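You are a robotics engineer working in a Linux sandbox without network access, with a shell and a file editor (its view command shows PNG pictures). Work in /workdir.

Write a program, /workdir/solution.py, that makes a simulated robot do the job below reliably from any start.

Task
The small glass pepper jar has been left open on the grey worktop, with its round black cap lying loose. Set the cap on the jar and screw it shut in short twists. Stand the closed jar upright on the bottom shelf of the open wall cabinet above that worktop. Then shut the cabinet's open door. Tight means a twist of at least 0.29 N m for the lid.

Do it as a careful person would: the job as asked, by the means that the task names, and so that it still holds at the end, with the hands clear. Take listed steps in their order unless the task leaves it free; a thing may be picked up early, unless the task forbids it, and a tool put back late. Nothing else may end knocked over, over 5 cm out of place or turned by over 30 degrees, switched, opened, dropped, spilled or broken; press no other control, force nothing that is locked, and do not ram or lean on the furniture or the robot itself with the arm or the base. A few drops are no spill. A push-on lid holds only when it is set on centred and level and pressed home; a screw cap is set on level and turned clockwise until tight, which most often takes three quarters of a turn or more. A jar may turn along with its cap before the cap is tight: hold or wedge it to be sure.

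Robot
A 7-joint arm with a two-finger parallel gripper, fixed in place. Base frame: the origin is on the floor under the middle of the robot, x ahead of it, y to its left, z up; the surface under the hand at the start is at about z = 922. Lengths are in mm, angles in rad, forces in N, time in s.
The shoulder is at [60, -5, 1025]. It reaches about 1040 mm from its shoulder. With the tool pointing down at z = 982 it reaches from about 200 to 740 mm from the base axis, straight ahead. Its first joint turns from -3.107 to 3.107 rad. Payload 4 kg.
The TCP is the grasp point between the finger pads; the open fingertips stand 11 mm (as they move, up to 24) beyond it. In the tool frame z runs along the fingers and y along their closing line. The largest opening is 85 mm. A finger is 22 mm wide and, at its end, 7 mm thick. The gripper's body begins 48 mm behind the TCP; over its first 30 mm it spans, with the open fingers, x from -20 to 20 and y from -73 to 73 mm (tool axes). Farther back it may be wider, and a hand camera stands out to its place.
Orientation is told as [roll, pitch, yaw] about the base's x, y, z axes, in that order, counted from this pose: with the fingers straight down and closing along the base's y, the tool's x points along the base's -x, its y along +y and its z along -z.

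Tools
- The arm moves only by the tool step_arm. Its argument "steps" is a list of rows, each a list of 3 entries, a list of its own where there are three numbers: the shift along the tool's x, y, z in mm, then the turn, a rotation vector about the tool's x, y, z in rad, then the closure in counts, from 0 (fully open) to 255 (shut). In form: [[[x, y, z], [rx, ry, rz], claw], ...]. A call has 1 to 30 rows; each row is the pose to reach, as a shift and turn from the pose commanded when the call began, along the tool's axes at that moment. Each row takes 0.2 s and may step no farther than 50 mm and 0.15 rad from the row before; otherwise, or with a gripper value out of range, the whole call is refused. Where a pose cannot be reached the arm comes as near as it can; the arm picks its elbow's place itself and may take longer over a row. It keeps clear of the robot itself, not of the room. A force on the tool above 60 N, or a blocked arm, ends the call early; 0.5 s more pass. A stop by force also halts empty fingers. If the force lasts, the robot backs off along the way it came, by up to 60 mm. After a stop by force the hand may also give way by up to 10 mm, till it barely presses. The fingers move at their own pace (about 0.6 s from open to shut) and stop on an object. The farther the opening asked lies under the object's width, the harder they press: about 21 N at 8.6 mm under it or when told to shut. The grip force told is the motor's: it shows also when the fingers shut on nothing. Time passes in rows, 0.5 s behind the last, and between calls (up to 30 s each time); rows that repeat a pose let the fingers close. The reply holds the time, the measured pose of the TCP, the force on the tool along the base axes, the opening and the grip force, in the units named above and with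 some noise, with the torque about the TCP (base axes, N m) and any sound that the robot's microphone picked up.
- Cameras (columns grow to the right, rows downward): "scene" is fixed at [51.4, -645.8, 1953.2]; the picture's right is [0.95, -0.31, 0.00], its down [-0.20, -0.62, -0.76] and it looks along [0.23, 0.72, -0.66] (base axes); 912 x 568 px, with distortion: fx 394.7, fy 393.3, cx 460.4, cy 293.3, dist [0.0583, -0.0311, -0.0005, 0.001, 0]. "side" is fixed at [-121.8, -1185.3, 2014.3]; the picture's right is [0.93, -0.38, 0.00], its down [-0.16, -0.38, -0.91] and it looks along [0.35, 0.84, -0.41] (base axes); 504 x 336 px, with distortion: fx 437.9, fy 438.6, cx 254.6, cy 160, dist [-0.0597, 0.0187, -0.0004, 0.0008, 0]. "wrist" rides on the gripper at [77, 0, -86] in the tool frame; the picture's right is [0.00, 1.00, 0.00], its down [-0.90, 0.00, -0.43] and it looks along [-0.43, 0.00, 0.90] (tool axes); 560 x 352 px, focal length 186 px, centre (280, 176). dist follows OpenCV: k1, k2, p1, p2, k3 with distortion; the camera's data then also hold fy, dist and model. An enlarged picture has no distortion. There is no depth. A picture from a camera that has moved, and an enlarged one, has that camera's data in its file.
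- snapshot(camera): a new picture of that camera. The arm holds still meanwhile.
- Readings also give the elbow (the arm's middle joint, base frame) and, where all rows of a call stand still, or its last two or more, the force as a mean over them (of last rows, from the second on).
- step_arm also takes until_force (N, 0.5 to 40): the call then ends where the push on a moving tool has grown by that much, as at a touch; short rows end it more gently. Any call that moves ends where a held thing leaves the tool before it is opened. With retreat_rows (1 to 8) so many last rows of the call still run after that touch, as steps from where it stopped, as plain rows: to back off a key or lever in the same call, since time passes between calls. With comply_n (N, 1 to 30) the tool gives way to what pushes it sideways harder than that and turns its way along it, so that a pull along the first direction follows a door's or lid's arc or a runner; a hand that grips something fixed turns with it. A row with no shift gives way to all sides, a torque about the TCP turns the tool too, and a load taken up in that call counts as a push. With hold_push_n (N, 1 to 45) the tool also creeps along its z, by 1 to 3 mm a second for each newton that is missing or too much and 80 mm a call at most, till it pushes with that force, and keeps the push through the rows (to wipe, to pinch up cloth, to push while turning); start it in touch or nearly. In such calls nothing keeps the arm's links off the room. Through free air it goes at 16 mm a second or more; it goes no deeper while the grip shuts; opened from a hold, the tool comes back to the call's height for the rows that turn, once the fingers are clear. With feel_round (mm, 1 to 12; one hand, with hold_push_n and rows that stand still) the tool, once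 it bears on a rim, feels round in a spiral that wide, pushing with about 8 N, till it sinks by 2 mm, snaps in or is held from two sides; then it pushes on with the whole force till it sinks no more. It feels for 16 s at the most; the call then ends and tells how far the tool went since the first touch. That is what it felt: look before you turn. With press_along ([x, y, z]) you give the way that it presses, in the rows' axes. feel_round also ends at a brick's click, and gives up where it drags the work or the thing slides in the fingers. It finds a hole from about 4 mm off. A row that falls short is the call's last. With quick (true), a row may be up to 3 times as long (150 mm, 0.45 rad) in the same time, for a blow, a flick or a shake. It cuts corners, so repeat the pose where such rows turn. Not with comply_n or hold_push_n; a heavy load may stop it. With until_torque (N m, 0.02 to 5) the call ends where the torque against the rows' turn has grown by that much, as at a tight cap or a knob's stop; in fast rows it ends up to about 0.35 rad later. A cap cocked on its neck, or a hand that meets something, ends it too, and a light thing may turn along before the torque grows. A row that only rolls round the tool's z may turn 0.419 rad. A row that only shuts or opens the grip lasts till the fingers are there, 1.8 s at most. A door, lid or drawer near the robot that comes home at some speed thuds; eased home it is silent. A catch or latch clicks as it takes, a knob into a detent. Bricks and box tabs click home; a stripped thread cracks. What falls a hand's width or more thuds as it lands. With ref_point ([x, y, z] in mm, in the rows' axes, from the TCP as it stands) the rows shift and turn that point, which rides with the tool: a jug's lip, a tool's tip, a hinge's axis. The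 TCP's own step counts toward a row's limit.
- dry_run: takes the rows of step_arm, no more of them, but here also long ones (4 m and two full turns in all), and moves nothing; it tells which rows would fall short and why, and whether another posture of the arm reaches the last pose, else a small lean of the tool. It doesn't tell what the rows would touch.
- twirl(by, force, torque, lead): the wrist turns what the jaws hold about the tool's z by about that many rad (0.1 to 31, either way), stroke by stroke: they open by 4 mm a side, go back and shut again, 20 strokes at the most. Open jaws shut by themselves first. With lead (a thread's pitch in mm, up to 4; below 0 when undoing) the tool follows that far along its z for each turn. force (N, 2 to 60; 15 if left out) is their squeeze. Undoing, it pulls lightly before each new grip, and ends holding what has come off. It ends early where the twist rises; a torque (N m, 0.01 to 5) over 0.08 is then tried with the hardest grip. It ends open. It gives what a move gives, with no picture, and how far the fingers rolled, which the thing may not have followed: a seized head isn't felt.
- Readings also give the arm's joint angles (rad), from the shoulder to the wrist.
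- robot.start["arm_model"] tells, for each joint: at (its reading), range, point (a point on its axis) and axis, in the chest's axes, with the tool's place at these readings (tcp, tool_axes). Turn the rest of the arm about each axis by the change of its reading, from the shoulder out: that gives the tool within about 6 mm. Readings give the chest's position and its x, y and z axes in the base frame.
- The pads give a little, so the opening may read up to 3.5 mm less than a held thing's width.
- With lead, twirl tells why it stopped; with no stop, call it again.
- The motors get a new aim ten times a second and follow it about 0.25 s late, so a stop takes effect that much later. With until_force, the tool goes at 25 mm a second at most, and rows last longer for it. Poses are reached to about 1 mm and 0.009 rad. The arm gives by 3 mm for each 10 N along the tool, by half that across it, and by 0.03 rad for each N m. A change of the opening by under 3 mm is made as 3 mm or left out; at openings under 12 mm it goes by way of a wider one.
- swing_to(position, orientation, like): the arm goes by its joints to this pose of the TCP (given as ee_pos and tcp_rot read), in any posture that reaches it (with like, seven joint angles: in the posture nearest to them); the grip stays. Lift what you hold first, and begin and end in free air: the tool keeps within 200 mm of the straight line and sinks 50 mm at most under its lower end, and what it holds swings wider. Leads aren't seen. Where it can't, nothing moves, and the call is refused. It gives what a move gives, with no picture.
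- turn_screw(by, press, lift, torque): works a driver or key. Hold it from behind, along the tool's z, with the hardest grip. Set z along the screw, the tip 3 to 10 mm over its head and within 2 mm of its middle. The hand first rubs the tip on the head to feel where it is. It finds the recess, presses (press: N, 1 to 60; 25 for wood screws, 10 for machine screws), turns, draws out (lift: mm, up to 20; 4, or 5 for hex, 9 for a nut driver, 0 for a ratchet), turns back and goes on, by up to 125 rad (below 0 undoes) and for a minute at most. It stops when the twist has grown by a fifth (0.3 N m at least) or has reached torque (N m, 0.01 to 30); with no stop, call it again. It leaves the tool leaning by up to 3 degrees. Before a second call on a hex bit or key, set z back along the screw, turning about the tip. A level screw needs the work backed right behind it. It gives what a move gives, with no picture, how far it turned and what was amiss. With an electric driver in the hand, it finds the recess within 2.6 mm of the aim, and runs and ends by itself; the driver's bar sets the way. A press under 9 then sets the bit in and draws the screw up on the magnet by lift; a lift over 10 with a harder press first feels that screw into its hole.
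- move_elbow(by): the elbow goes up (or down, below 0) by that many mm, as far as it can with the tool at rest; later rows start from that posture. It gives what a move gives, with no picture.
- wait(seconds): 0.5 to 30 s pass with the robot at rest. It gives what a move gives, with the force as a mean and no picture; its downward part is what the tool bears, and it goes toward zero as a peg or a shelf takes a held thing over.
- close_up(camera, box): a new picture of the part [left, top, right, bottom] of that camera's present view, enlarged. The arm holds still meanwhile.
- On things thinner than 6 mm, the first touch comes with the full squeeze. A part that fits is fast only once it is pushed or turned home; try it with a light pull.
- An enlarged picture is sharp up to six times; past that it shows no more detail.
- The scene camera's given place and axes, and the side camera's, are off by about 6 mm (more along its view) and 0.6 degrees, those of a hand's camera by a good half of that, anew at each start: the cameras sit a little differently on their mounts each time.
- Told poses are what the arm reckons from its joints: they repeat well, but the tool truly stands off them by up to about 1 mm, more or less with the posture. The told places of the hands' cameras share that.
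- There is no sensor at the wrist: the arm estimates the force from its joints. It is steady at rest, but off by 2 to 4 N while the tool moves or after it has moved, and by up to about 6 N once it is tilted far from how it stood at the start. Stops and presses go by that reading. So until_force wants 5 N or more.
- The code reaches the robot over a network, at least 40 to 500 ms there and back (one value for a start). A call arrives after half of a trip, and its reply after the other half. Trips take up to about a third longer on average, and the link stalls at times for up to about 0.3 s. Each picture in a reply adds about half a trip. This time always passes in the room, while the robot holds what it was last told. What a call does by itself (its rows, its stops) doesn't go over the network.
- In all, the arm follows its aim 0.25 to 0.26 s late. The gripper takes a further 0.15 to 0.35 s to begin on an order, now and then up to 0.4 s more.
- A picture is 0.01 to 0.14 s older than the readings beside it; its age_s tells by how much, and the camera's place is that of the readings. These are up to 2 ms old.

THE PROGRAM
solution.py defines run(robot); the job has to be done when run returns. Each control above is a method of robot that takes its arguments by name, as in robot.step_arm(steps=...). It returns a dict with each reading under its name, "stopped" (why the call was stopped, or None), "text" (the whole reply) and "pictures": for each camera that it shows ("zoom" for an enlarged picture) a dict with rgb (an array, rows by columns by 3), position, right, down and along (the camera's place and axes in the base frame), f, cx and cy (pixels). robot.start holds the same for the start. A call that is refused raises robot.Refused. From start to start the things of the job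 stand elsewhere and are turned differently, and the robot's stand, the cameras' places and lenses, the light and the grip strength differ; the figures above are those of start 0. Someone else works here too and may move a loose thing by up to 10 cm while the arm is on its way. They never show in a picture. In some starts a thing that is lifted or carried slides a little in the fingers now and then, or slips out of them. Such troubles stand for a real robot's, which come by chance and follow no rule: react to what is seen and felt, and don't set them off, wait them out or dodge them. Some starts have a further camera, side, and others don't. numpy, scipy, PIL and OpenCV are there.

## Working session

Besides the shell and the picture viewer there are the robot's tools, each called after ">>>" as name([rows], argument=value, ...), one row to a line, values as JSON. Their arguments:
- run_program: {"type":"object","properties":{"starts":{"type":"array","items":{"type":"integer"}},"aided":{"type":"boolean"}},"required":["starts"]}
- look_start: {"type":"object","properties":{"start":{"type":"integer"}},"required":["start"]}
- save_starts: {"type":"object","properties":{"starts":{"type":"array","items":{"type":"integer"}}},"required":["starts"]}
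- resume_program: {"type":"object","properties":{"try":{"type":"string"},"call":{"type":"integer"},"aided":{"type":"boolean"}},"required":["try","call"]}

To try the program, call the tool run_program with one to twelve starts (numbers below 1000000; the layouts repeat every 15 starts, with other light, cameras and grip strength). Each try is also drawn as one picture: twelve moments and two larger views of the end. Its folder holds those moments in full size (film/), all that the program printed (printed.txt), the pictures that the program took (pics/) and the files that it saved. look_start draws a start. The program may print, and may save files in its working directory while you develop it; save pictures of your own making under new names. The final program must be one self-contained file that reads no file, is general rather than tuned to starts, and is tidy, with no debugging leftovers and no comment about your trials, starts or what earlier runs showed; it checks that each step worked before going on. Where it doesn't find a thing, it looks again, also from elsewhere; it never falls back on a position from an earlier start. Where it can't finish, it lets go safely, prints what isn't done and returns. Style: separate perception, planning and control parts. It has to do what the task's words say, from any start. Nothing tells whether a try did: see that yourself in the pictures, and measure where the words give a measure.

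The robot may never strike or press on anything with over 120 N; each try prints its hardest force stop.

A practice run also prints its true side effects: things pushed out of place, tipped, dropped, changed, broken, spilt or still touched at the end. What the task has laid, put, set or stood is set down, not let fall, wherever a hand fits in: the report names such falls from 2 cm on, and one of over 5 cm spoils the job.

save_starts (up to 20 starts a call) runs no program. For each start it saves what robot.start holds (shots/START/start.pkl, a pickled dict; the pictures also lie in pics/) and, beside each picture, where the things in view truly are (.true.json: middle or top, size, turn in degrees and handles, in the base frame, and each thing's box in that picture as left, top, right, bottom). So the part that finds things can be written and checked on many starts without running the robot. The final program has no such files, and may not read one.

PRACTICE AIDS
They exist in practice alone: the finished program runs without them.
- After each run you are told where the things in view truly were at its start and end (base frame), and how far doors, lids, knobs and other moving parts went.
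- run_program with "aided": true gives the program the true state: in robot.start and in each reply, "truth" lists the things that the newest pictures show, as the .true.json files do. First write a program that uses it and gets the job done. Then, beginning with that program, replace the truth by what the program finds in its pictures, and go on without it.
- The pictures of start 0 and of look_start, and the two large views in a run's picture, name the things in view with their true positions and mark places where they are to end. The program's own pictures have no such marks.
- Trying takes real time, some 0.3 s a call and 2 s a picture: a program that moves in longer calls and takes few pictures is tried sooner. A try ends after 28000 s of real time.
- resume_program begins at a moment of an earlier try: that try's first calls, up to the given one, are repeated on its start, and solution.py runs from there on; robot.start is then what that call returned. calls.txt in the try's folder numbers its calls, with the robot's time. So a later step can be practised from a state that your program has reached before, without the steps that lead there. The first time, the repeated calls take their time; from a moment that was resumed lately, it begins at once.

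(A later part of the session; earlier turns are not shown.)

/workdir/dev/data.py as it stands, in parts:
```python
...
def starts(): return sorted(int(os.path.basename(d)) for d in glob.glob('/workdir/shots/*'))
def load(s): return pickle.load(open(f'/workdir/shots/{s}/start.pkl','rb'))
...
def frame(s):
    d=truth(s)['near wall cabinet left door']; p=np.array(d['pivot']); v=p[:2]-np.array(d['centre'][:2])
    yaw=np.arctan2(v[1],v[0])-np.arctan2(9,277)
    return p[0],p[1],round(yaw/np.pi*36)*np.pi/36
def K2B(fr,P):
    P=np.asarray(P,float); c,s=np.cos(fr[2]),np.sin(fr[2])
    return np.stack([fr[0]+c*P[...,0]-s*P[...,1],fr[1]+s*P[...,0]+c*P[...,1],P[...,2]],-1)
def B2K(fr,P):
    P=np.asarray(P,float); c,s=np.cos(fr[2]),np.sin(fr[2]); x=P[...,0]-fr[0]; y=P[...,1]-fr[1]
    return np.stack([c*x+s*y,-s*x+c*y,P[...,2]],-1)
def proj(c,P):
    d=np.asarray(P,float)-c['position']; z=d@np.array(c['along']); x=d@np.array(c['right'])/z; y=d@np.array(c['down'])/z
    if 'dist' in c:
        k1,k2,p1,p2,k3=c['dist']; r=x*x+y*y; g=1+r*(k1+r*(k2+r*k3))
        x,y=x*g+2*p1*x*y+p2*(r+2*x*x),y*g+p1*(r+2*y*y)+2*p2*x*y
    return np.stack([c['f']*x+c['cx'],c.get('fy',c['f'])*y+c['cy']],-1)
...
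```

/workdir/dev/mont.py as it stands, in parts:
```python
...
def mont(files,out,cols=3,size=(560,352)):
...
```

```bash
cd /workdir && cat dev/lib.py dev/data.py dev/mont.py dev/ortho.py dev/t4.py && ls shots shots/0 shots/0/pics runs/019_start7 runs/019_start7/pics && cat shots/0/pics/*wrist.json && python3 -c "
import json;d=json.load(open('shots/0/pics/000_scene.true.json'));print(type(d)); 
for t in (d if isinstance(d,list) else d['things']): print(t)" | cut -c1-330
```

```text
import sys; sys.path.insert(0,'/workdir/dev')
import glob,time
for _f in sorted(glob.glob('/workdir/src/p[0-9]*.py')): exec(compile(open(_f).read(),_f,'exec'))
import data
from mont import mont
np.set_printoptions(suppress=True,precision=2,linewidth=160)
import pickle,json,glob,os,numpy as np
def starts(): return sorted(int(os.path.basename(d)) for d in glob.glob('/workdir/shots/*'))
def load(s): return pickle.load(open(f'/workdir/shots/{s}/start.pkl','rb'))
def truth(s):
    seen={}
    for f in glob.glob(f'/workdir/shots/{s}/pics/*.true.json'):
        for t in json.load(open(f))['things']: seen[t['name']]=t
    return seen
def frame(s):
    d=truth(s)['near wall cabinet left door']; p=np.array(d['pivot']); v=p[:2]-np.array(d['centre'][:2])
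    yaw=np.arctan2(v[1],v[0])-np.arctan2(9,277)
    return p[0],p[1],round(yaw/np.pi*36)*np.pi/36
def K2B(fr,P):
    P=np.asarray(P,float); c,s=np.cos(fr[2]),np.sin(fr[2])
    return np.stack([fr[0]+c*P[...,0]-s*P[...,1],fr[1]+s*P[...,0]+c*P[...,1],P[...,2]],-1)
def B2K(fr,P):
    P=np.asarray(P,float); c,s=np.cos(fr[2]),np.sin(fr[2]); x=P[...,0]-fr[0]; y=P[...,1]-fr[1]
    return np.stack([c*x+s*y,-s*x+c*y,P[...,2]],-1)
def proj(c,P):
    d=np.asarray(P,float)-c['position']; z=d@np.array(c['along']); x=d@np.array(c['right'])/z; y=d@np.array(c['down'])/z
    if 'dist' in c:
        k1,k2,p1,p2,k3=c['dist']; r=x*x+y*y; g=1+r*(k1+r*(k2+r*k3))
        x,y=x*g+2*p1*x*y+p2*(r+2*x*x),y*g+p1*(r+2*y*y)+2*p2*x*y
    return np.stack([c['f']*x+c['cx'],c.get('fy',c['f'])*y+c['cy']],-1)
def ray(c,uv):
    import cv2
    K=np.array([[c['f'],0,c['cx']],[0,c.get('fy',c['f']),c['cy']],[0,0,1]])
    n=cv2.undistortPoints(np.array(uv,float).reshape(-1,1,2),K,np.array(c.get('dist',[0]*5),float)).reshape(-1,2)
    return n[:,:1]*c['right']+n[:,1:]*c['down']+c['along']
def onz(c,uv,z):
    d=ray(c,uv); return c['position']+d*((z-c['position'][2])/d[:,2:])
import sys,cv2,numpy as np
def mont(files,out,cols=3,size=(560,352)):
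    ims=[]
    for f in files:
        im=cv2.imread(f) if isinstance(f,str) else f
        h,w=im.shape[:2]; s=min(size[0]/w,size[1]/h)
        im=cv2.resize(im,(int(w*s),int(h*s)),interpolation=cv2.INTER_AREA)
        c=np.zeros((size[1],size[0],3),np.uint8); c[:im.shape[0],:im.shape[1]]=im
        if isinstance(f,str): cv2.putText(c,f.split('/')[-1][:-4],(4,16),0,0.55,(0,0,255),1)
        ims.append(c)
    while len(ims)%cols: ims.append(np.zeros_like(ims[0]))
    cv2.imwrite(out,np.vstack([np.hstack(ims[i:i+cols]) for i in range(0,len(ims),cols)]))
if __name__=='__main__':
    mont(sys.argv[2:],'/workdir/work/m.png',int(sys.argv[1]))
import sys; sys.path.insert(0,'/workdir/dev')
from data import *; import cv2
def warp(c,fr,G):
    B=K2B(fr,G); uv=proj(c,B).astype(np.float32); d=B-c['position']; z=d@c['along']
    ok=(z>50)&(np.linalg.norm(d,axis=-1)<z*(1.9 if 'dist' in c else 3))&(uv[...,0]>1)&(uv[...,1]>1)&(uv[...,0]<c['rgb'].shape[1]-2)&(uv[...,1]<c['rgb'].shape[0]-2)
    im=cv2.remap(c['rgb'],uv[...,0],uv[...,1],cv2.INTER_LINEAR).astype(np.float32); im[~ok]=np.nan; return im
def med(G,cams=('scene','side'),sel=None):
    ims=[]
    for s in starts():
        d=load(s)
        for n in cams:
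            c=d['pictures'][n]
            if sel and not sel(B2K(frame(s),c['position'])): continue
            ims.append(warp(c,frame(s),G).astype(np.float16))
    out=np.zeros(G.shape,np.uint8); A=np.array(ims)
    for i in range(0,G.shape[0],50): out[i:i+50]=np.nan_to_num(np.nanmedian(A[:,i:i+50].astype(np.float32),0))
    return out[...,::-1].copy()
def grid(im,us,vs,step=100):
    for i,u in enumerate(us):
        if u%step==0: cv2.line(im,(i,0),(i,8),(0,0,255),1); cv2.putText(im,str(int(u)),(i-16,20),0,0.35,(0,0,255),1)
    for j,v in enumerate(vs):
        if v%step==0:
            cv2.line(im,(0,j),(8,j),(0,0,255),1); cv2.putText(im,str(int(v)),(10,j+4),0,0.35,(0,0,255),1)
            for i,u in enumerate(us):
                if u%step==0: im[j,i]=(0,0,255); im[j,max(i-1,0):i+2]=(0,0,255); im[max(j-1,0):j+2,i]=(0,0,255)
    return im
if __name__=='__main__':
    import warnings; warnings.simplefilter('ignore')
    ys=np.arange(500,-1400,-2.); xs=np.arange(400,-900,-2.)
    Y,X=np.meshgrid(ys,xs); a=grid(med(np.stack([X,Y,X*0+922],-1)),ys,xs)
    zs=np.arange(2200,900,-2.); Y,Z=np.meshgrid(ys,zs); b=grid(med(np.stack([Y*0+20,Y,Z],-1),sel=lambda p:p[1]<-300),ys,zs)
    cv2.imwrite('/workdir/work/m.png',np.hstack([a,b]))
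from lib import *
for s in range(15):
    d=data.load(s); K=Kitchen(*data.frame(s)); kin=Kinematics(d); P=Planner(kin,K); q0=np.array(d['joint angles']); T=data.truth(s)
    jar=np.array(T['spice jar']['centre'][:2]); cap=K.to_base([-175,-346,0])[:2]
    t=time.time()
    q,e=P.best_posture([survey_pose(K,-430)],q0); out=[s,'survey',round(e,2)]
    if working_room(P,jar[None],cap)[0]<0:
        sp=work_spots(P,jar,cap); poses,q=P.choose(carry_options(P,jar,sp),q,[(cap,20,18)])
        e,qe=P.rehearse(q[None],poses,[(cap,20,18)]); jar=poses[3].pos[:2]; q=qe[0]
        out+=['carry',len(sp),K.from_base(poses[3].pos)[:2].round(),round(np.linalg.norm(poses[3].pos-poses[2].pos)),e[0].round(2),np.arcsin(-poses[0].rot[2,2]).round(2)]
    az=bearing(jar-kin.shoulder[:2])
    q,e=P.best_posture([top_down(cap,1060,az),top_down(cap,946,az),top_down(cap,1100,az),top_down(jar,1022+HOVER,az),top_down(jar,977,az)],q); out+=['cap',round(e,2)]
    poses,q=P.choose(shelving_options(P,jar),q); e,qe=P.rehearse(q[None],poses); out+=['shelf',e[0].round(2),round(bearing(poses[0].rot[:,2])-az,2),q]
    ths=np.radians(np.arange(90,-1,-10)); P.worktop_empty=True
    opts=[[door_pose(K,ths[0],45,r,l)]+[door_pose(K,a,0,r,l) for a in ths] for r in (420,390) for l in (0.3,0.5)]
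    poses,qd=P.choose(opts,qe[0],(),[ths[0]]+list(ths)); e,_=P.rehearse(qd[None],poses,(),[ths[0]]+list(ths)); out+=['door',e[0].round(2),qd]
    print(*out,round(time.time()-t,1))
runs/019_start7:
calls.txt
film
film.png
log.txt
pics
printed.txt
solution.py

runs/019_start7/pics:
000_scene.json
000_scene.png
000_side.json
000_side.png
000_wrist.json
000_wrist.png
006_wrist.json
006_wrist.png
013_wrist.json
013_wrist.png
014_zoom.json
014_zoom.png
029_wrist.json
029_wrist.png
030_zoom.json
030_zoom.png
033_wrist.json
033_wrist.png
034_zoom.json
034_zoom.png
038_wrist.json
038_wrist.png
039_zoom.json
039_zoom.png
042_wrist.json
042_wrist.png
043_zoom.json
043_zoom.png
049_wrist.json
049_wrist.png
050_zoom.json
050_zoom.png
081_wrist.json
081_wrist.png
082_zoom.json
082_zoom.png
111_wrist.json
111_wrist.png
112_zoom.json
112_zoom.png
129_wrist.json
129_wrist.png
130_zoom.json
130_zoom.png
139_wrist.json
139_wrist.png
140_zoom.json
140_zoom.png
144_wrist.json
144_wrist.png
147_wrist.json
147_wrist.png
149_wrist.json
149_wrist.png
154_wrist.json
154_wrist.png
156_wrist.json
156_wrist.png

shots:
0
1
10
1000
11
12
13
14
15
16
17
18
19
2
20
2001
21
22
23
24
25
26
27
28
29
3
3002
4
4003
5
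5004
6
7
8
9

shots/0:
pics
start.pkl

shots/0/pics:
000_scene.json
000_scene.png
000_scene.true.json
000_side.json
000_side.png
000_side.true.json
000_wrist.json
000_wrist.png
000_wrist.true.json
{"position": [295.4, -38.0, 1214.9], "right": [-0.001, 1.0, -0.0004], "down": [0.9031, 0.001, 0.4294], "along": [0.4294, 0.0001, -0.9031], "f": 185.5, "cx": 280.0, "cy": 176.0, "age_s": 0.053}<class 'dict'>
{'name': 'spice jar', 'centre': [615.0, -54.0, 972.0], 'size': [43.0, 43.0, 100.0], 'yaw': -155.0, 'tilt': 0, 'foot_top_z': [922.0, 1022.0], 'box': [567, 363, 586, 393]}
{'name': 'near wall cabinet left door', 'centre': [448.0, 237.0, 1748.0], 'handles': [[208.0, 278.0, 1488.0]], 'moves': 'turns', 'axis': [0.0, 0.0, -1.0], 'pivot': [725.0, 246.0, 1368.0], 'now': 90.0, 'shut_open': [0.0, 100.0], 'box': [371, -12, 640, 246]}
{'name': 'lid', 'centre': [550.0, -100.0, 931.0], 'size': [39.0, 39.0, 18.0], 'yaw': 0.0, 'tilt': 0, 'foot_top_z': [922.0, 940.0], 'box': [557, 397, 570, 411]}
{'name': 'near base cabinet drawer', 'centre': [612.0, -48.0, 772.0], 'handles': [[405.0, -47.0, 794.0]], 'moves': 'slides', 'axis': [-1.0, 0.0, 0.0], 'now': 0.0, 'shut_open': [0.0, 360.0], 'box': [499, 407, 519, 447]}
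```

View /workdir/start0/pics/000_scene.png

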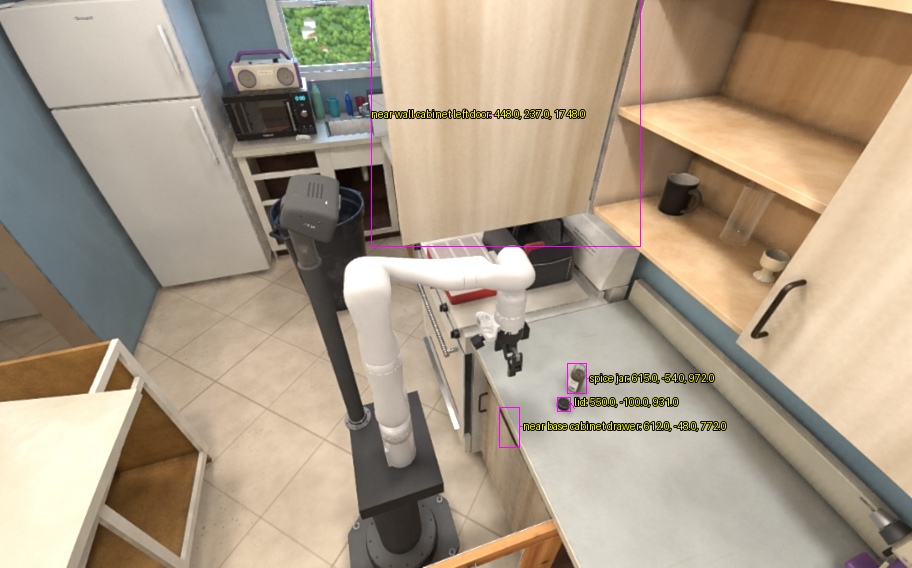

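```bash
cd /workdir && cat > dev/v1.py <<'E'
from lib import *
import sys
cam=sys.argv[1]; ss=[int(a) for a in sys.argv[2:]]
ims=[]
for s in ss:
    p=data.load(s)['pictures']
    im=p[cam]['rgb'][...,::-1].copy() if cam in p else np.zeros((100,100,3),np.uint8)
    cv2.putText(im,str(s),(5,25),0,0.9,(0,0,255),2); ims.append(im)
mont(ims,'/workdir/work/m.png',4,(480,300))
E
cd dev && python3 v1.py wrist 0 1 2 3 4 5 6 7 8 9 10 11 12 13 14 18 && cp ../work/m.png ../work/a.png && python3 v1.py scene 0 1 2 3 4 5 6 7 8 9 10 11 12 13 14 18
```

```text
(no output)
```

View /workdir/work/a.png

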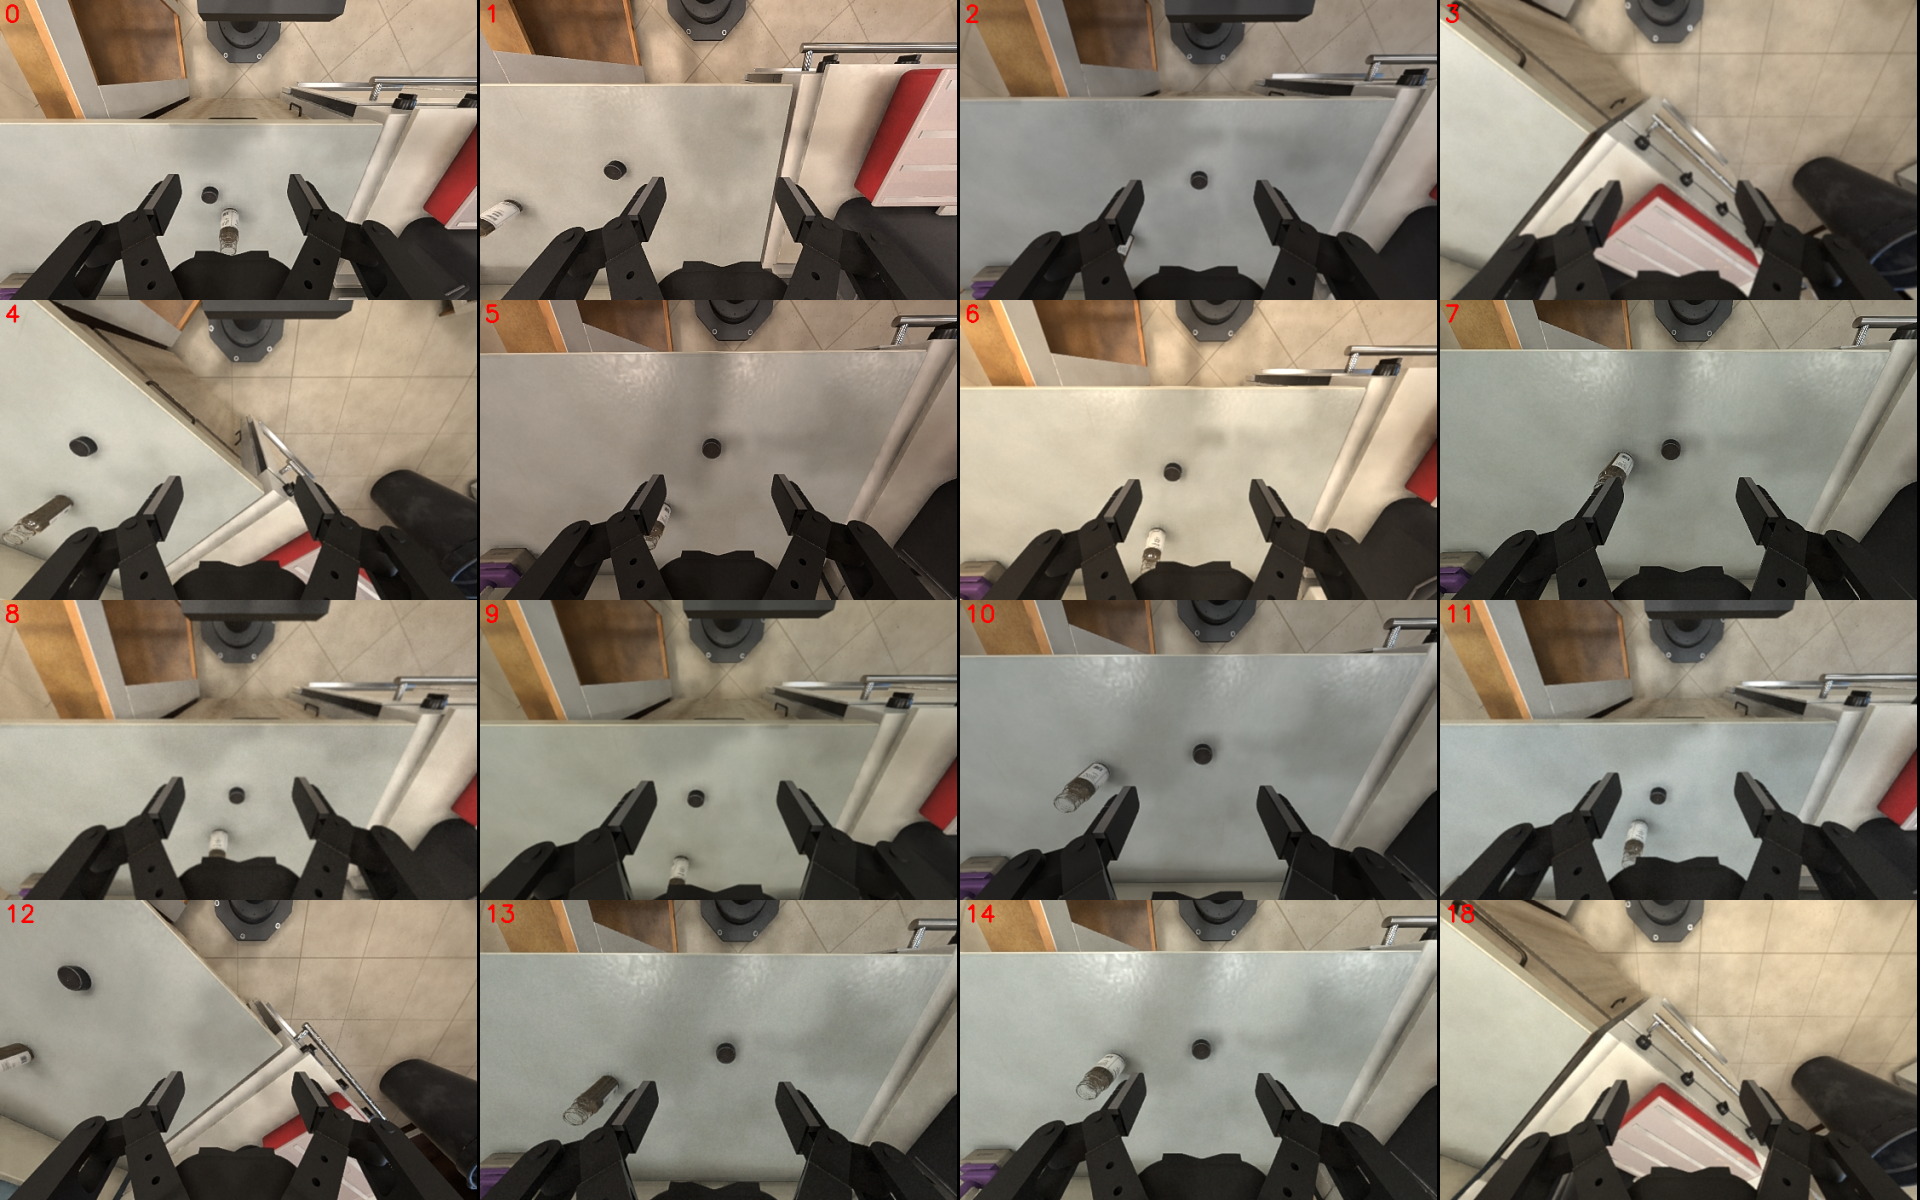

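View /workdir/work/m.png

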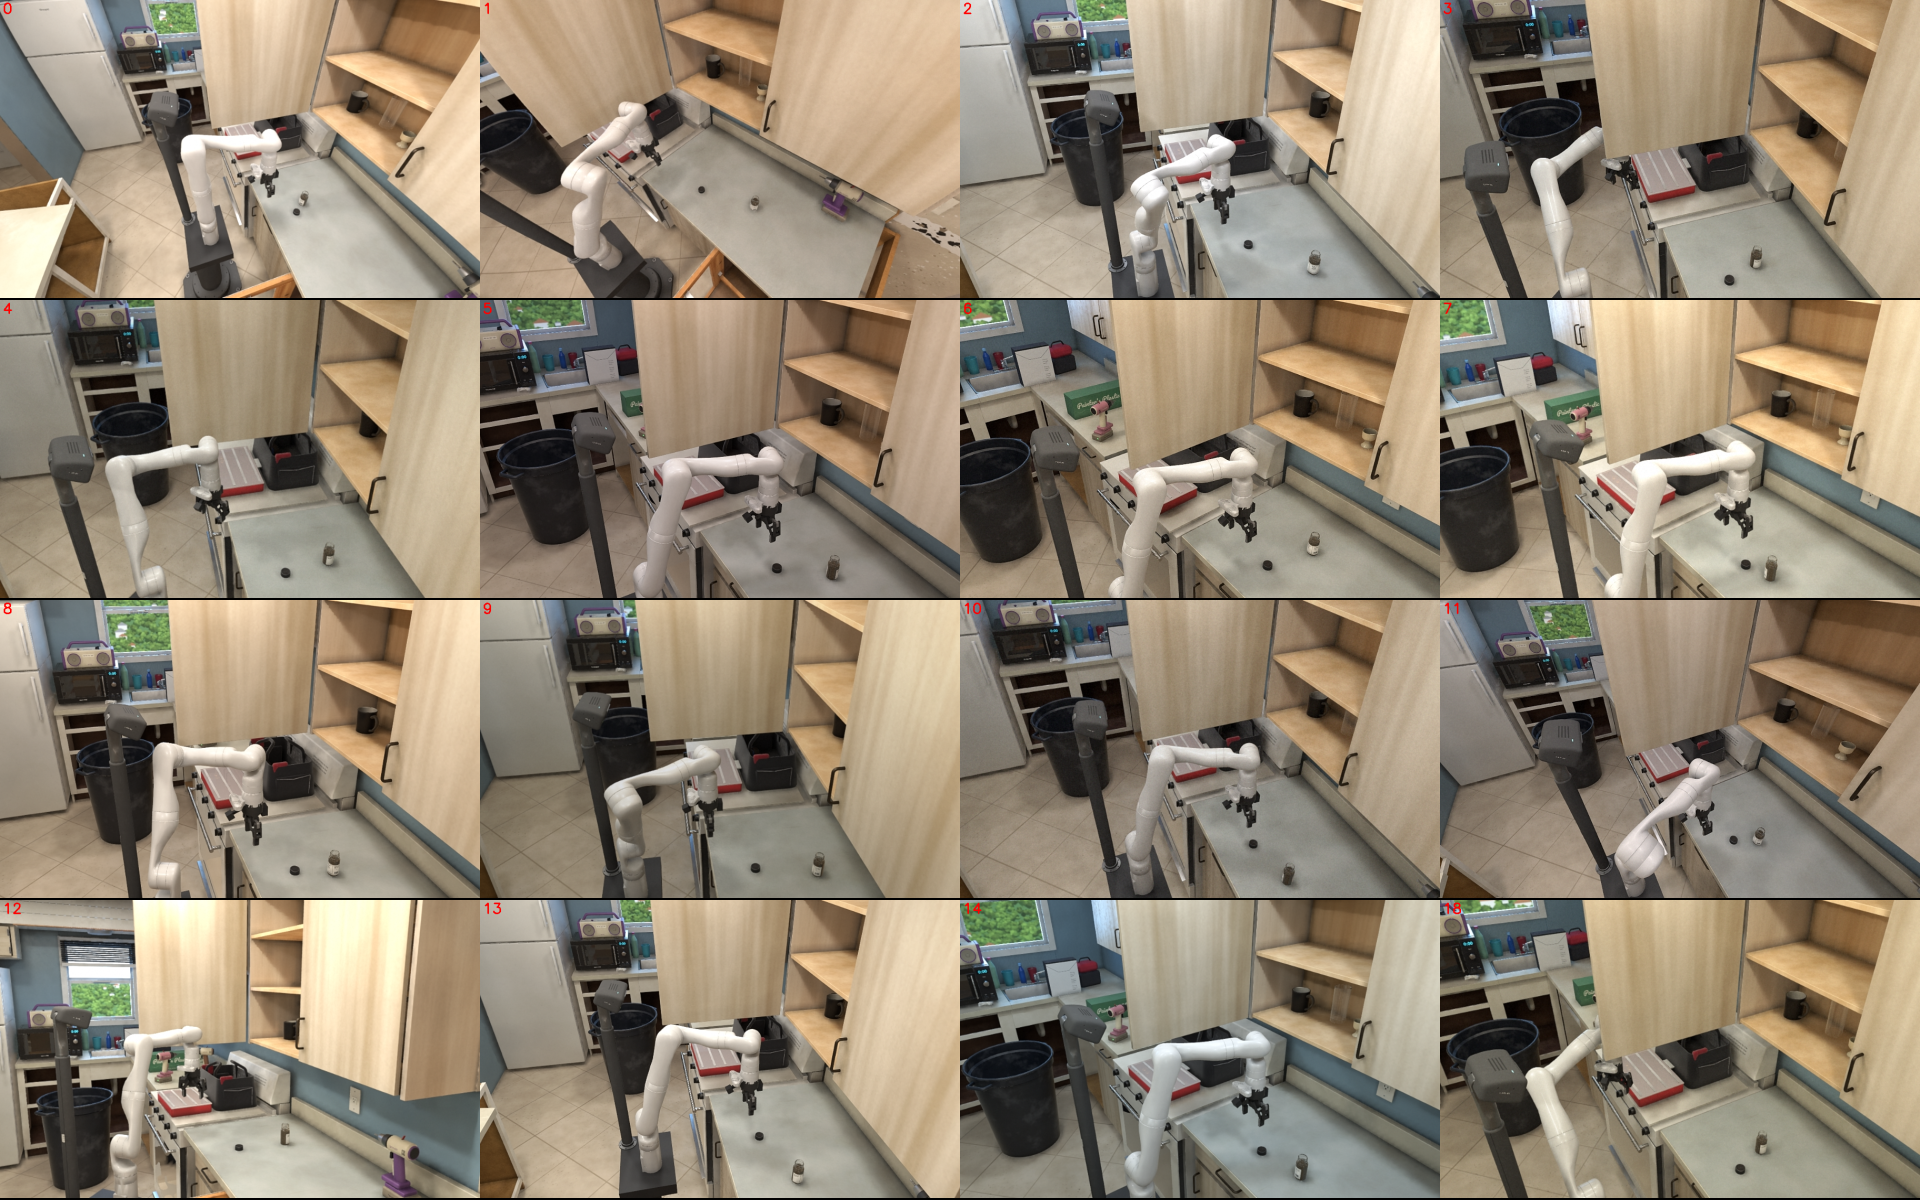

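```bash
cd /workdir && python3 dev/mont.py 4 runs/019_start7/pics/{006_wrist,013_wrist,014_zoom,029_wrist,030_zoom,034_zoom,039_zoom,042_wrist,043_zoom,049_wrist,050_zoom,081_wrist,082_zoom,130_zoom,140_zoom,154_wrist}.png; grep -E "snapshot|close_up" runs/019_start7/log.txt | cut -c1-200
```

```text
4 survey/scan/peek snapshot wrist ('spice jar', [578.0, -199.0, 972.0], 141.0, 0) ('lid', [550.0, -100.0, 931.0], 0.0, 0) 90.0
9 locate_jar/zoom/peek snapshot wrist ('spice jar', [578.0, -199.0, 972.0], 141.0, 0) ('lid', [550.0, -100.0, 931.0], 0.0, 0) 90.0
10 take_jar/locate_jar/zoom close_up wrist ('spice jar', [578.0, -199.0, 972.0], 141.0, 0) ('lid', [550.0, -100.0, 931.0], 0.0, 0) 90.0
22 locate_cap/zoom/peek snapshot wrist ('spice jar', [560.0, -240.0, 972.0], 137.0, 0) ('lid', [550.0, -100.0, 931.0], 0.0, 0) 90.0
23 take_cap/locate_cap/zoom close_up wrist ('spice jar', [560.0, -240.0, 972.0], 137.0, 0) ('lid', [550.0, -100.0, 931.0], 0.0, 0) 90.0
25 locate_cap/zoom/peek snapshot wrist ('spice jar', [560.0, -240.0, 972.0], 137.0, 0) ('lid', [550.0, -100.0, 931.0], 0.0, 0) 90.0
26 take_cap/locate_cap/zoom close_up wrist ('spice jar', [560.0, -240.0, 972.0], 137.0, 0) ('lid', [550.0, -100.0, 931.0], 0.0, 0) 90.0
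29 locate_cap/zoom/peek snapshot wrist ('spice jar', [560.0, -240.0, 972.0], 137.0, 0) ('lid', [550.0, -100.0, 931.0], 0.0, 0) 90.0
30 take_cap/locate_cap/zoom close_up wrist ('spice jar', [560.0, -240.0, 972.0], 137.0, 0) ('lid', [550.0, -100.0, 931.0], 0.0, 0) 90.0
32 locate_cap/zoom/peek snapshot wrist ('spice jar', [560.0, -240.0, 972.0], 137.0, 0) ('lid', [550.0, -100.0, 931.0], 0.0, 0) 90.0
33 take_cap/locate_cap/zoom close_up wrist ('spice jar', [560.0, -240.0, 972.0], 137.0, 0) ('lid', [550.0, -100.0, 931.0], 0.0, 0) 90.0
38 locate_neck/zoom/peek snapshot wrist ('spice jar', [560.0, -240.0, 972.0], 137.0, 0) ('lid', [561.0, -239.0, 1091.0], 15.0, 0) 90.0
39 set_cap_on/locate_neck/zoom close_up wrist ('spice jar', [560.0, -240.0, 972.0], 137.0, 0) ('lid', [561.0, -239.0, 1091.0], 15.0, 0) 90.0
62 locate_closed/zoom/peek snapshot wrist ('spice jar', [561.0, -240.0, 972.0], 122.0, 0) ('lid', [561.0, -240.0, 1017.0], 119.0, 0) 90.0
63 tighten_cap/locate_closed/zoom close_up wrist ('spice jar', [561.0, -240.0, 972.0], 122.0, 0) ('lid', [561.0, -240.0, 1017.0], 119.0, 0) 90.0
89 locate_closed/zoom/peek snapshot wrist ('spice jar', [565.0, -243.0, 972.0], 69.0, 0) ('lid', [565.0, -244.0, 1017.0], 51.0, 0) 90.0
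90 tighten_cap/locate_closed/zoom close_up wrist ('spice jar', [565.0, -243.0, 972.0], 69.0, 0) ('lid', [565.0, -243.0, 1017.0], 51.0, 0) 90.0
105 locate_closed/zoom/peek snapshot wrist ('spice jar', [567.0, -247.0, 972.0], 2.0, 0) ('lid', [567.0, -247.0, 1017.0], -16.0, 0) 90.0
106 tighten_cap/locate_closed/zoom close_up wrist ('spice jar', [566.0, -247.0, 972.0], 2.0, 0) ('lid', [566.0, -247.0, 1017.0], -16.0, 0) 90.0
113 locate_jar/zoom/peek snapshot wrist ('spice jar', [567.0, -247.0, 972.0], 2.0, 0) ('lid', [567.0, -247.0, 1017.0], -16.0, 0) 90.0
114 take_jar/locate_jar/zoom close_up wrist ('spice jar', [567.0, -247.0, 972.0], 2.0, 0) ('lid', [567.0, -247.0, 1017.0], -16.0, 0) 90.0
118 shelve_jar/peek snapshot wrist ('spice jar', [561.0, -240.0, 1032.0], 1.0, 0) ('lid', [561.0, -240.0, 1076.0], -16.0, 0) 90.0
120 shelve_jar/peek snapshot wrist ('spice jar', [657.0, -44.0, 1456.0], -7.0, 0) ('lid', [657.0, -44.0, 1501.0], -25.0, 0) 90.0
122 shelve_jar/peek snapshot wrist ('spice jar', [826.0, -45.0, 1456.0], -7.0, 0) ('lid', [826.0, -45.0, 1501.0], -25.0, 0) 90.0
126 shelve_jar/peek snapshot wrist ('spice jar', [825.0, -44.0, 1432.0], -7.0, 0) ('lid', [825.0, -44.0, 1477.0], -25.0, 0) 90.0
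128 shelve_jar/peek snapshot wrist ('spice jar', [825.0, -44.0, 1432.0], -7.0, 0) ('lid', [825.0, -44.0, 1477.0], -25.0, 0) 90.0
```

View /workdir/work/m.png

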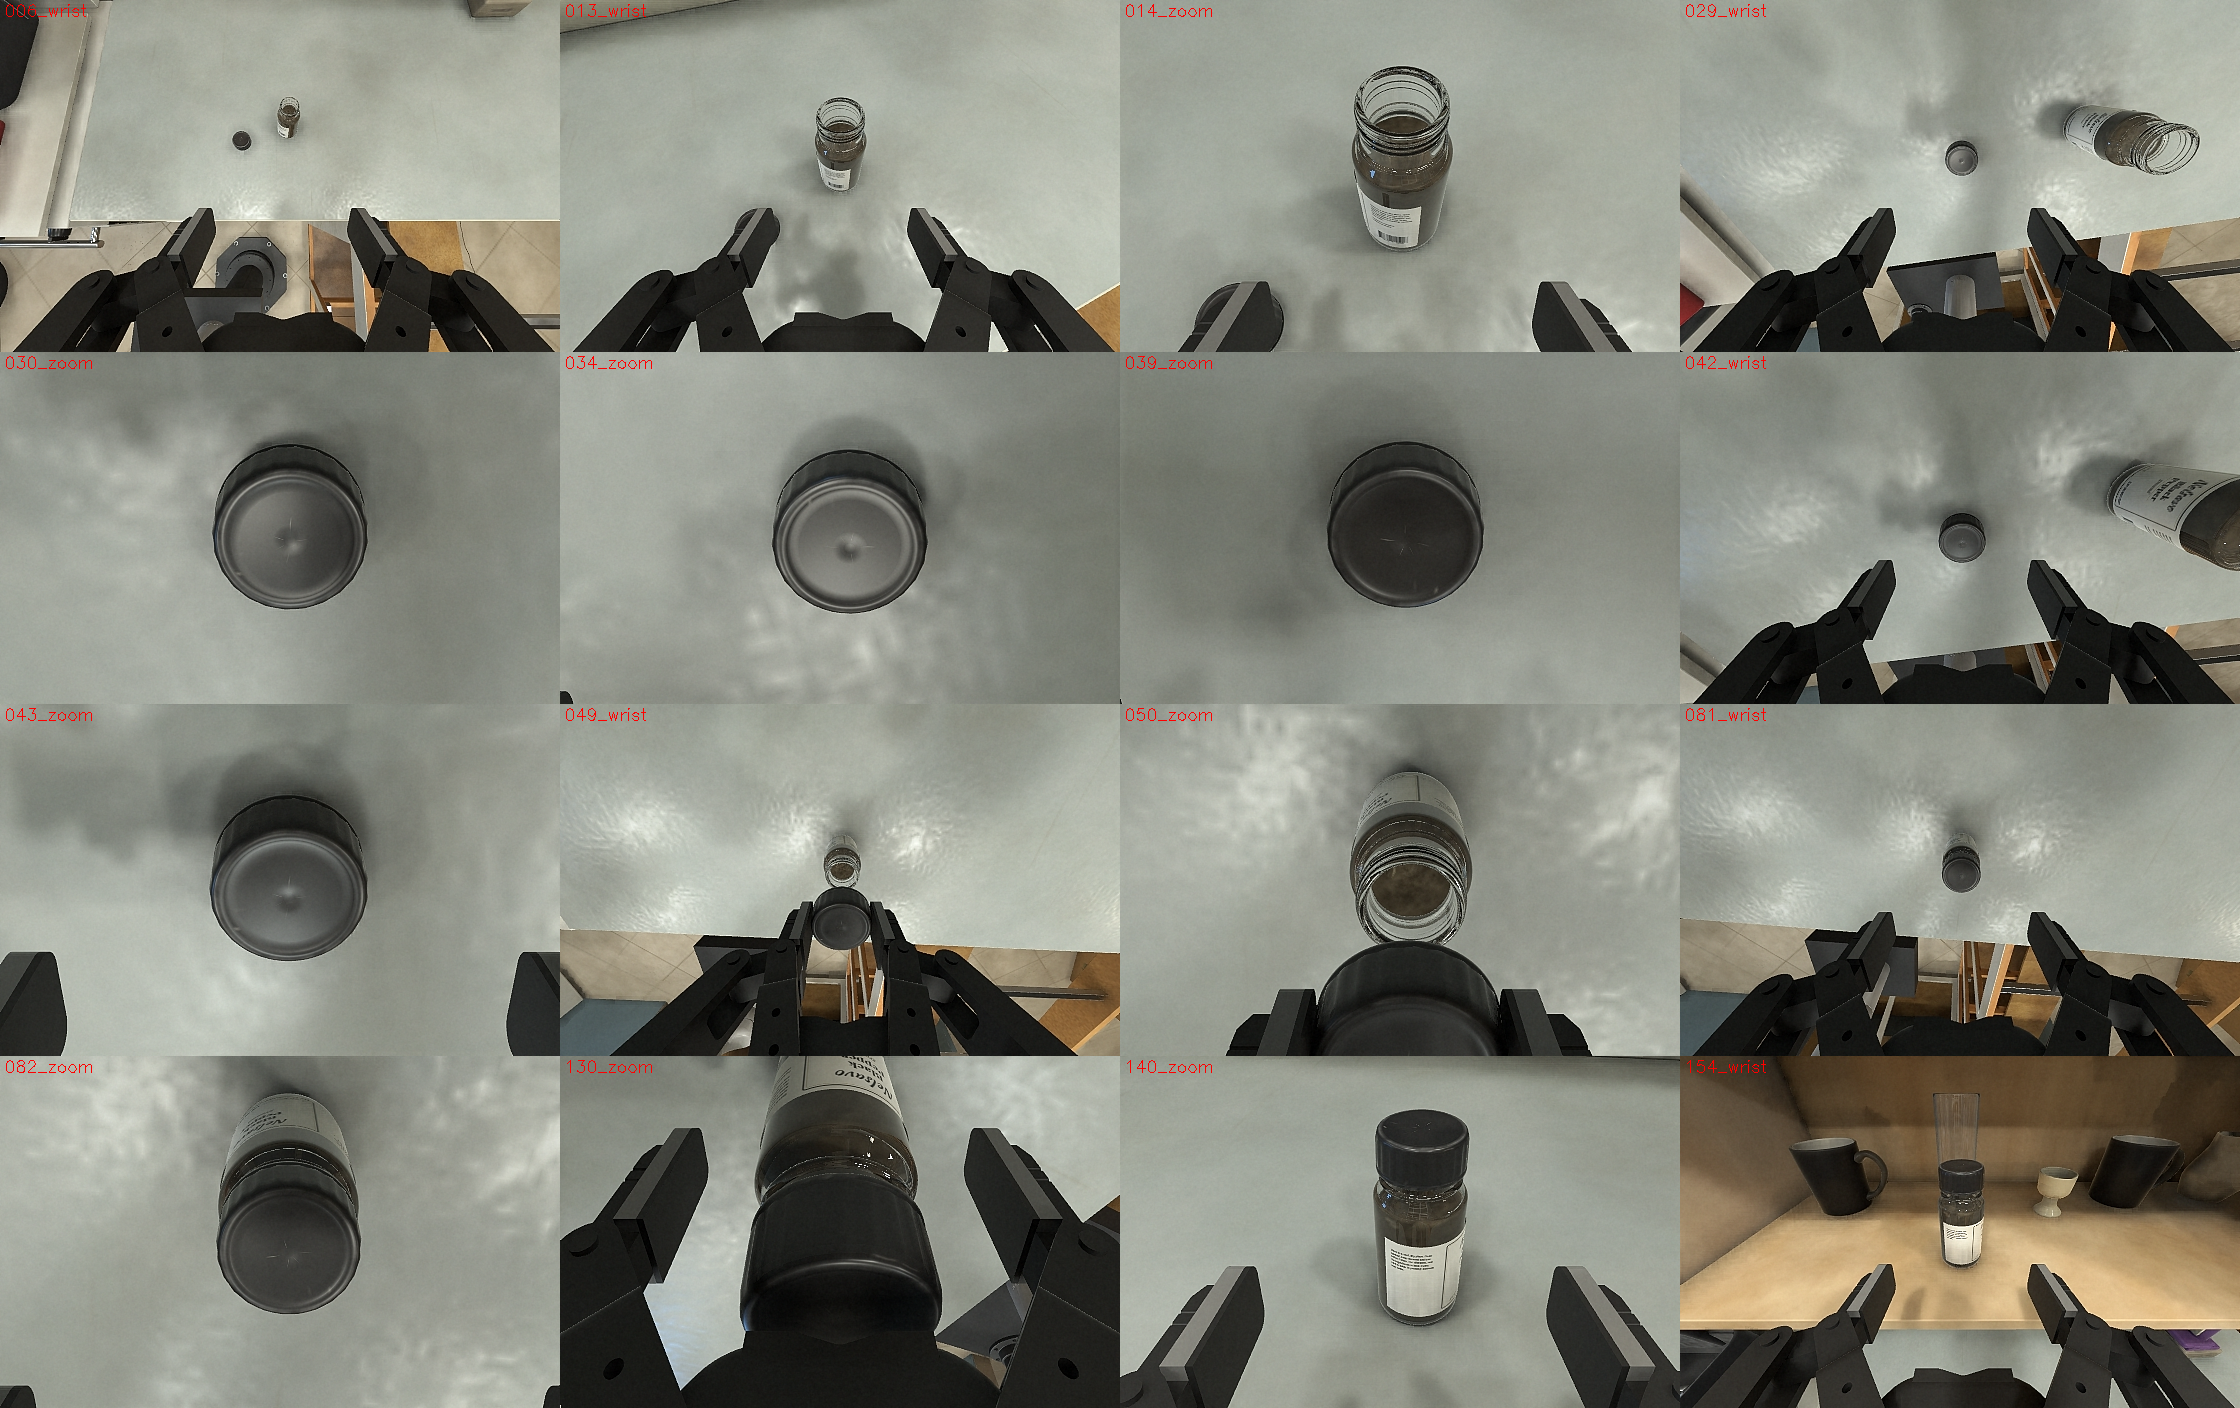

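```bash
cd /workdir && cat > dev/v2.py <<'E'
from lib import *
import sys
EDG=[[(-345,8,922),(-345,-1175,922)],[(-345,8,922),(270,8,922)],[(270,8,922),(270,-1175,922)],[(270,8,1022),(270,-1175,1022)],
[(0,-18,1368),(-554,-18,1368)],[(-554,-18,1368),(-554,-18,2128)],[(0,-18,1368),(0,-18,2128)],
[(0,-556,1368),(0,-556,2128)],[(0,-556,1368),(0,-1110,1368)],[(38,-18,1382),(38,-540,1382)],[(38,-18,1650),(38,-540,1650)],[(-30,-590,1435),(-30,-590,1545)]]
def draw(s,cam,k=2):
    c=data.load(s)['pictures'][cam]; fr=data.frame(s)
    im=cv2.resize(c['rgb'][...,::-1],None,fx=k,fy=k,interpolation=cv2.INTER_CUBIC)
    for a,b in EDG:
        P=data.K2B(fr,np.linspace(a,b,25)); ok=(P-c['position'])@c['along']>50
        for u,v in data.proj(c,P[ok]): cv2.circle(im,(int((u)*k),int((v)*k)),1,(0,0,255),-1)
    return im
a=draw(int(sys.argv[1]),sys.argv[2])
cv2.imwrite('/workdir/work/m.png',a)
E
cd dev; python3 v2.py 14 scene; python3 -c "
import data
for s in data.starts():
    d=data.load(s); fr=data.frame(s)
    print(s,[ (n,data.B2K(fr,c['position']).round(),round(c['f'])) for n,c in d['pictures'].items()])
" | sed 's/array//g' | cut -c1-200
```

```text
0 [('scene', ([-674., -892., 1953.]), 395), ('wrist', ([-430., -284., 1215.]), 186), ('side', ([ -847., -1431.,  2014.]), 438)]
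1 [('scene', ([-552., -844., 1953.]), 389), ('wrist', ([-360., -123., 1215.]), 186), ('side', ([ -884., -1159.,  2258.]), 397)]
2 [('scene', ([ -675., -1455.,  2111.]), 726), ('wrist', ([-382., -346., 1215.]), 186), ('side', ([-1084., -1856.,  1725.]), 438)]
3 [('scene', ([ -667., -1243.,  2260.]), 771), ('wrist', ([-541.,   56., 1215.]), 186), ('side', ([ -807., -1852.,  1966.]), 438)]
4 [('scene', ([ -557., -1386.,  2210.]), 771), ('wrist', ([-484., -223., 1215.]), 186), ('side', ([-907.,  113., 2209.]), 301)]
5 [('scene', ([ -922., -1274.,  2132.]), 771), ('wrist', ([-310., -331., 1215.]), 186), ('side', ([ -170., -1535.,  2132.]), 421)]
6 [('scene', ([-1053., -1087.,  2167.]), 771), ('wrist', ([-362., -293., 1215.]), 186), ('side', ([ -392., -1496.,  2166.]), 335)]
7 [('scene', ([-1089., -1136.,  2088.]), 771), ('wrist', ([-310., -331., 1216.]), 186), ('side', ([ -390., -1582.,  2049.]), 438)]
8 [('scene', ([ -735., -1498.,  2005.]), 771), ('wrist', ([-428., -342., 1215.]), 186), ('side', ([-1080.,   358.,  1724.]), 419)]
9 [('scene', ([ -478., -1479.,  2168.]), 771), ('wrist', ([-430., -296., 1214.]), 186), ('side', ([-1455., -1434.,  1931.]), 438)]
10 [('scene', ([ -775., -1291.,  2224.]), 705), ('wrist', ([-316., -354., 1215.]), 186), ('side', ([  -49., -1443.,  2224.]), 389)]
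11 [('scene', ([-673., -742., 1953.]), 419), ('wrist', ([-431., -299., 1215.]), 186), ('side', ([ -521., -1484.,  2147.]), 438)]
12 [('scene', ([ -855., -1962.,  1708.]), 771), ('wrist', ([-376., -156., 1215.]), 186), ('side', ([-1938.,  1239.,  1902.]), 438)]
13 [('scene', ([ -588., -1491.,  2105.]), 686), ('wrist', ([-318., -360., 1214.]), 186), ('side', ([-1123., -1391.,  1627.]), 427)]
14 [('scene', ([-1048., -1239.,  2034.]), 740), ('wrist', ([-314., -348., 1215.]), 186), ('side', ([ -281., -1600.,  2034.]), 414)]
15 [('scene', ([ -968., -1084.,  2247.]), 771), ('wrist', ([-429., -284., 1215.]), 186), ('side', ([-302., 1056., 1836.]), 438)]
16 [('scene', ([-554., -843., 1952.]), 438), ('wrist', ([-359., -123., 1215.]), 186), ('side', ([ -827., -1339.,  2136.]), 392)]
17 [('scene', ([-1109., -1138.,  2062.]), 771), ('wrist', ([-382., -346., 1215.]), 186), ('side', ([ -402., -1573.,  2062.]), 401)]
18 [('scene', ([ -887., -1177.,  2176.]), 771), ('wrist', ([-542.,   55., 1215.]), 186), ('side', ([-1295., -2143.,  1717.]), 438)]
19 [('scene', ([ -717., -1499.,  1979.]), 771), ('wrist', ([-483., -222., 1215.]), 186), ('side', ([-1228., -2174.,  1899.]), 438)]
20 [('scene', ([ -729., -1295.,  2250.]), 771), ('wrist', ([-311., -330., 1215.]), 186), ('side', ([  -19., -1414.,  2250.]), 405)]
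21 [('scene', ([ -573., -1526.,  2065.]), 771), ('wrist', ([-362., -292., 1215.]), 186), ('side', ([-1398., -1605.,  1689.]), 438)]
22 [('scene', ([ -648., -1472.,  2103.]), 771), ('wrist', ([-311., -330., 1215.]), 186), ('side', ([-1174., -1289.,  1756.]), 438)]
23 [('scene', ([-964.,  266., 2047.]), 702), ('wrist', ([-428., -343., 1214.]), 186), ('side', ([ -585., -1292.,  2312.]), 438)]
24 [('scene', ([-674., -743., 1952.]), 412), ('wrist', ([-432., -297., 1214.]), 186), ('side', ([ -895., -1426.,  1972.]), 438)]
25 [('scene', ([ -942., -1342.,  2032.]), 719), ('wrist', ([-316., -354., 1215.]), 186), ('side', ([ -131., -1597.,  2032.]), 401)]
26 [('scene', ([ -654., -1298.,  2286.]), 771), ('wrist', ([-432., -299., 1215.]), 186), ('side', ([-206.,  770., 1573.]), 343)]
27 [('scene', ([ -728., -1328.,  2190.]), 771), ('wrist', ([-376., -157., 1215.]), 186), ('side', ([ -864., -1583.,  1595.]), 438)]
28 [('scene', ([-1129., -1118.,  2053.]), 723), ('wrist', ([-317., -361., 1215.]), 186), ('side', ([ -420., -1571.,  2053.]), 391)]
29 [('scene', ([-1212., -1407.,  2314.]), 771), ('wrist', ([-314., -350., 1215.]), 186), ('side', ([ -268., -1549.,  2112.]), 410)]
1000 [('scene', ([ -800., -1439.,  2033.]), 715), ('wrist', ([-316., -354., 1215.]), 186), ('side', ([-1395., -1352.,  2143.]), 438)]
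2001 [('scene', ([-722., -843., 1953.]), 455), ('wrist', ([-363., -292., 1215.]), 186), ('side', ([ -578., -1346.,  2274.]), 438)]
3002 [('scene', ([ -794., -1325.,  2181.]), 740), ('wrist', ([-381., -346., 1215.]), 186), ('side', ([-1526., -2004.,  1842.]), 438)]
4003 [('scene', ([-1297., -1410.,  2214.]), 771), ('wrist', ([-316., -362., 1215.]), 186), ('side', ([ -729., -1481.,  2033.]), 400)]
5004 [('scene', ([-672., -744., 1952.]), 456), ('wrist', ([-431., -296., 1215.]), 186), ('side', ([ -517., -1397.,  2247.]), 438)]
```

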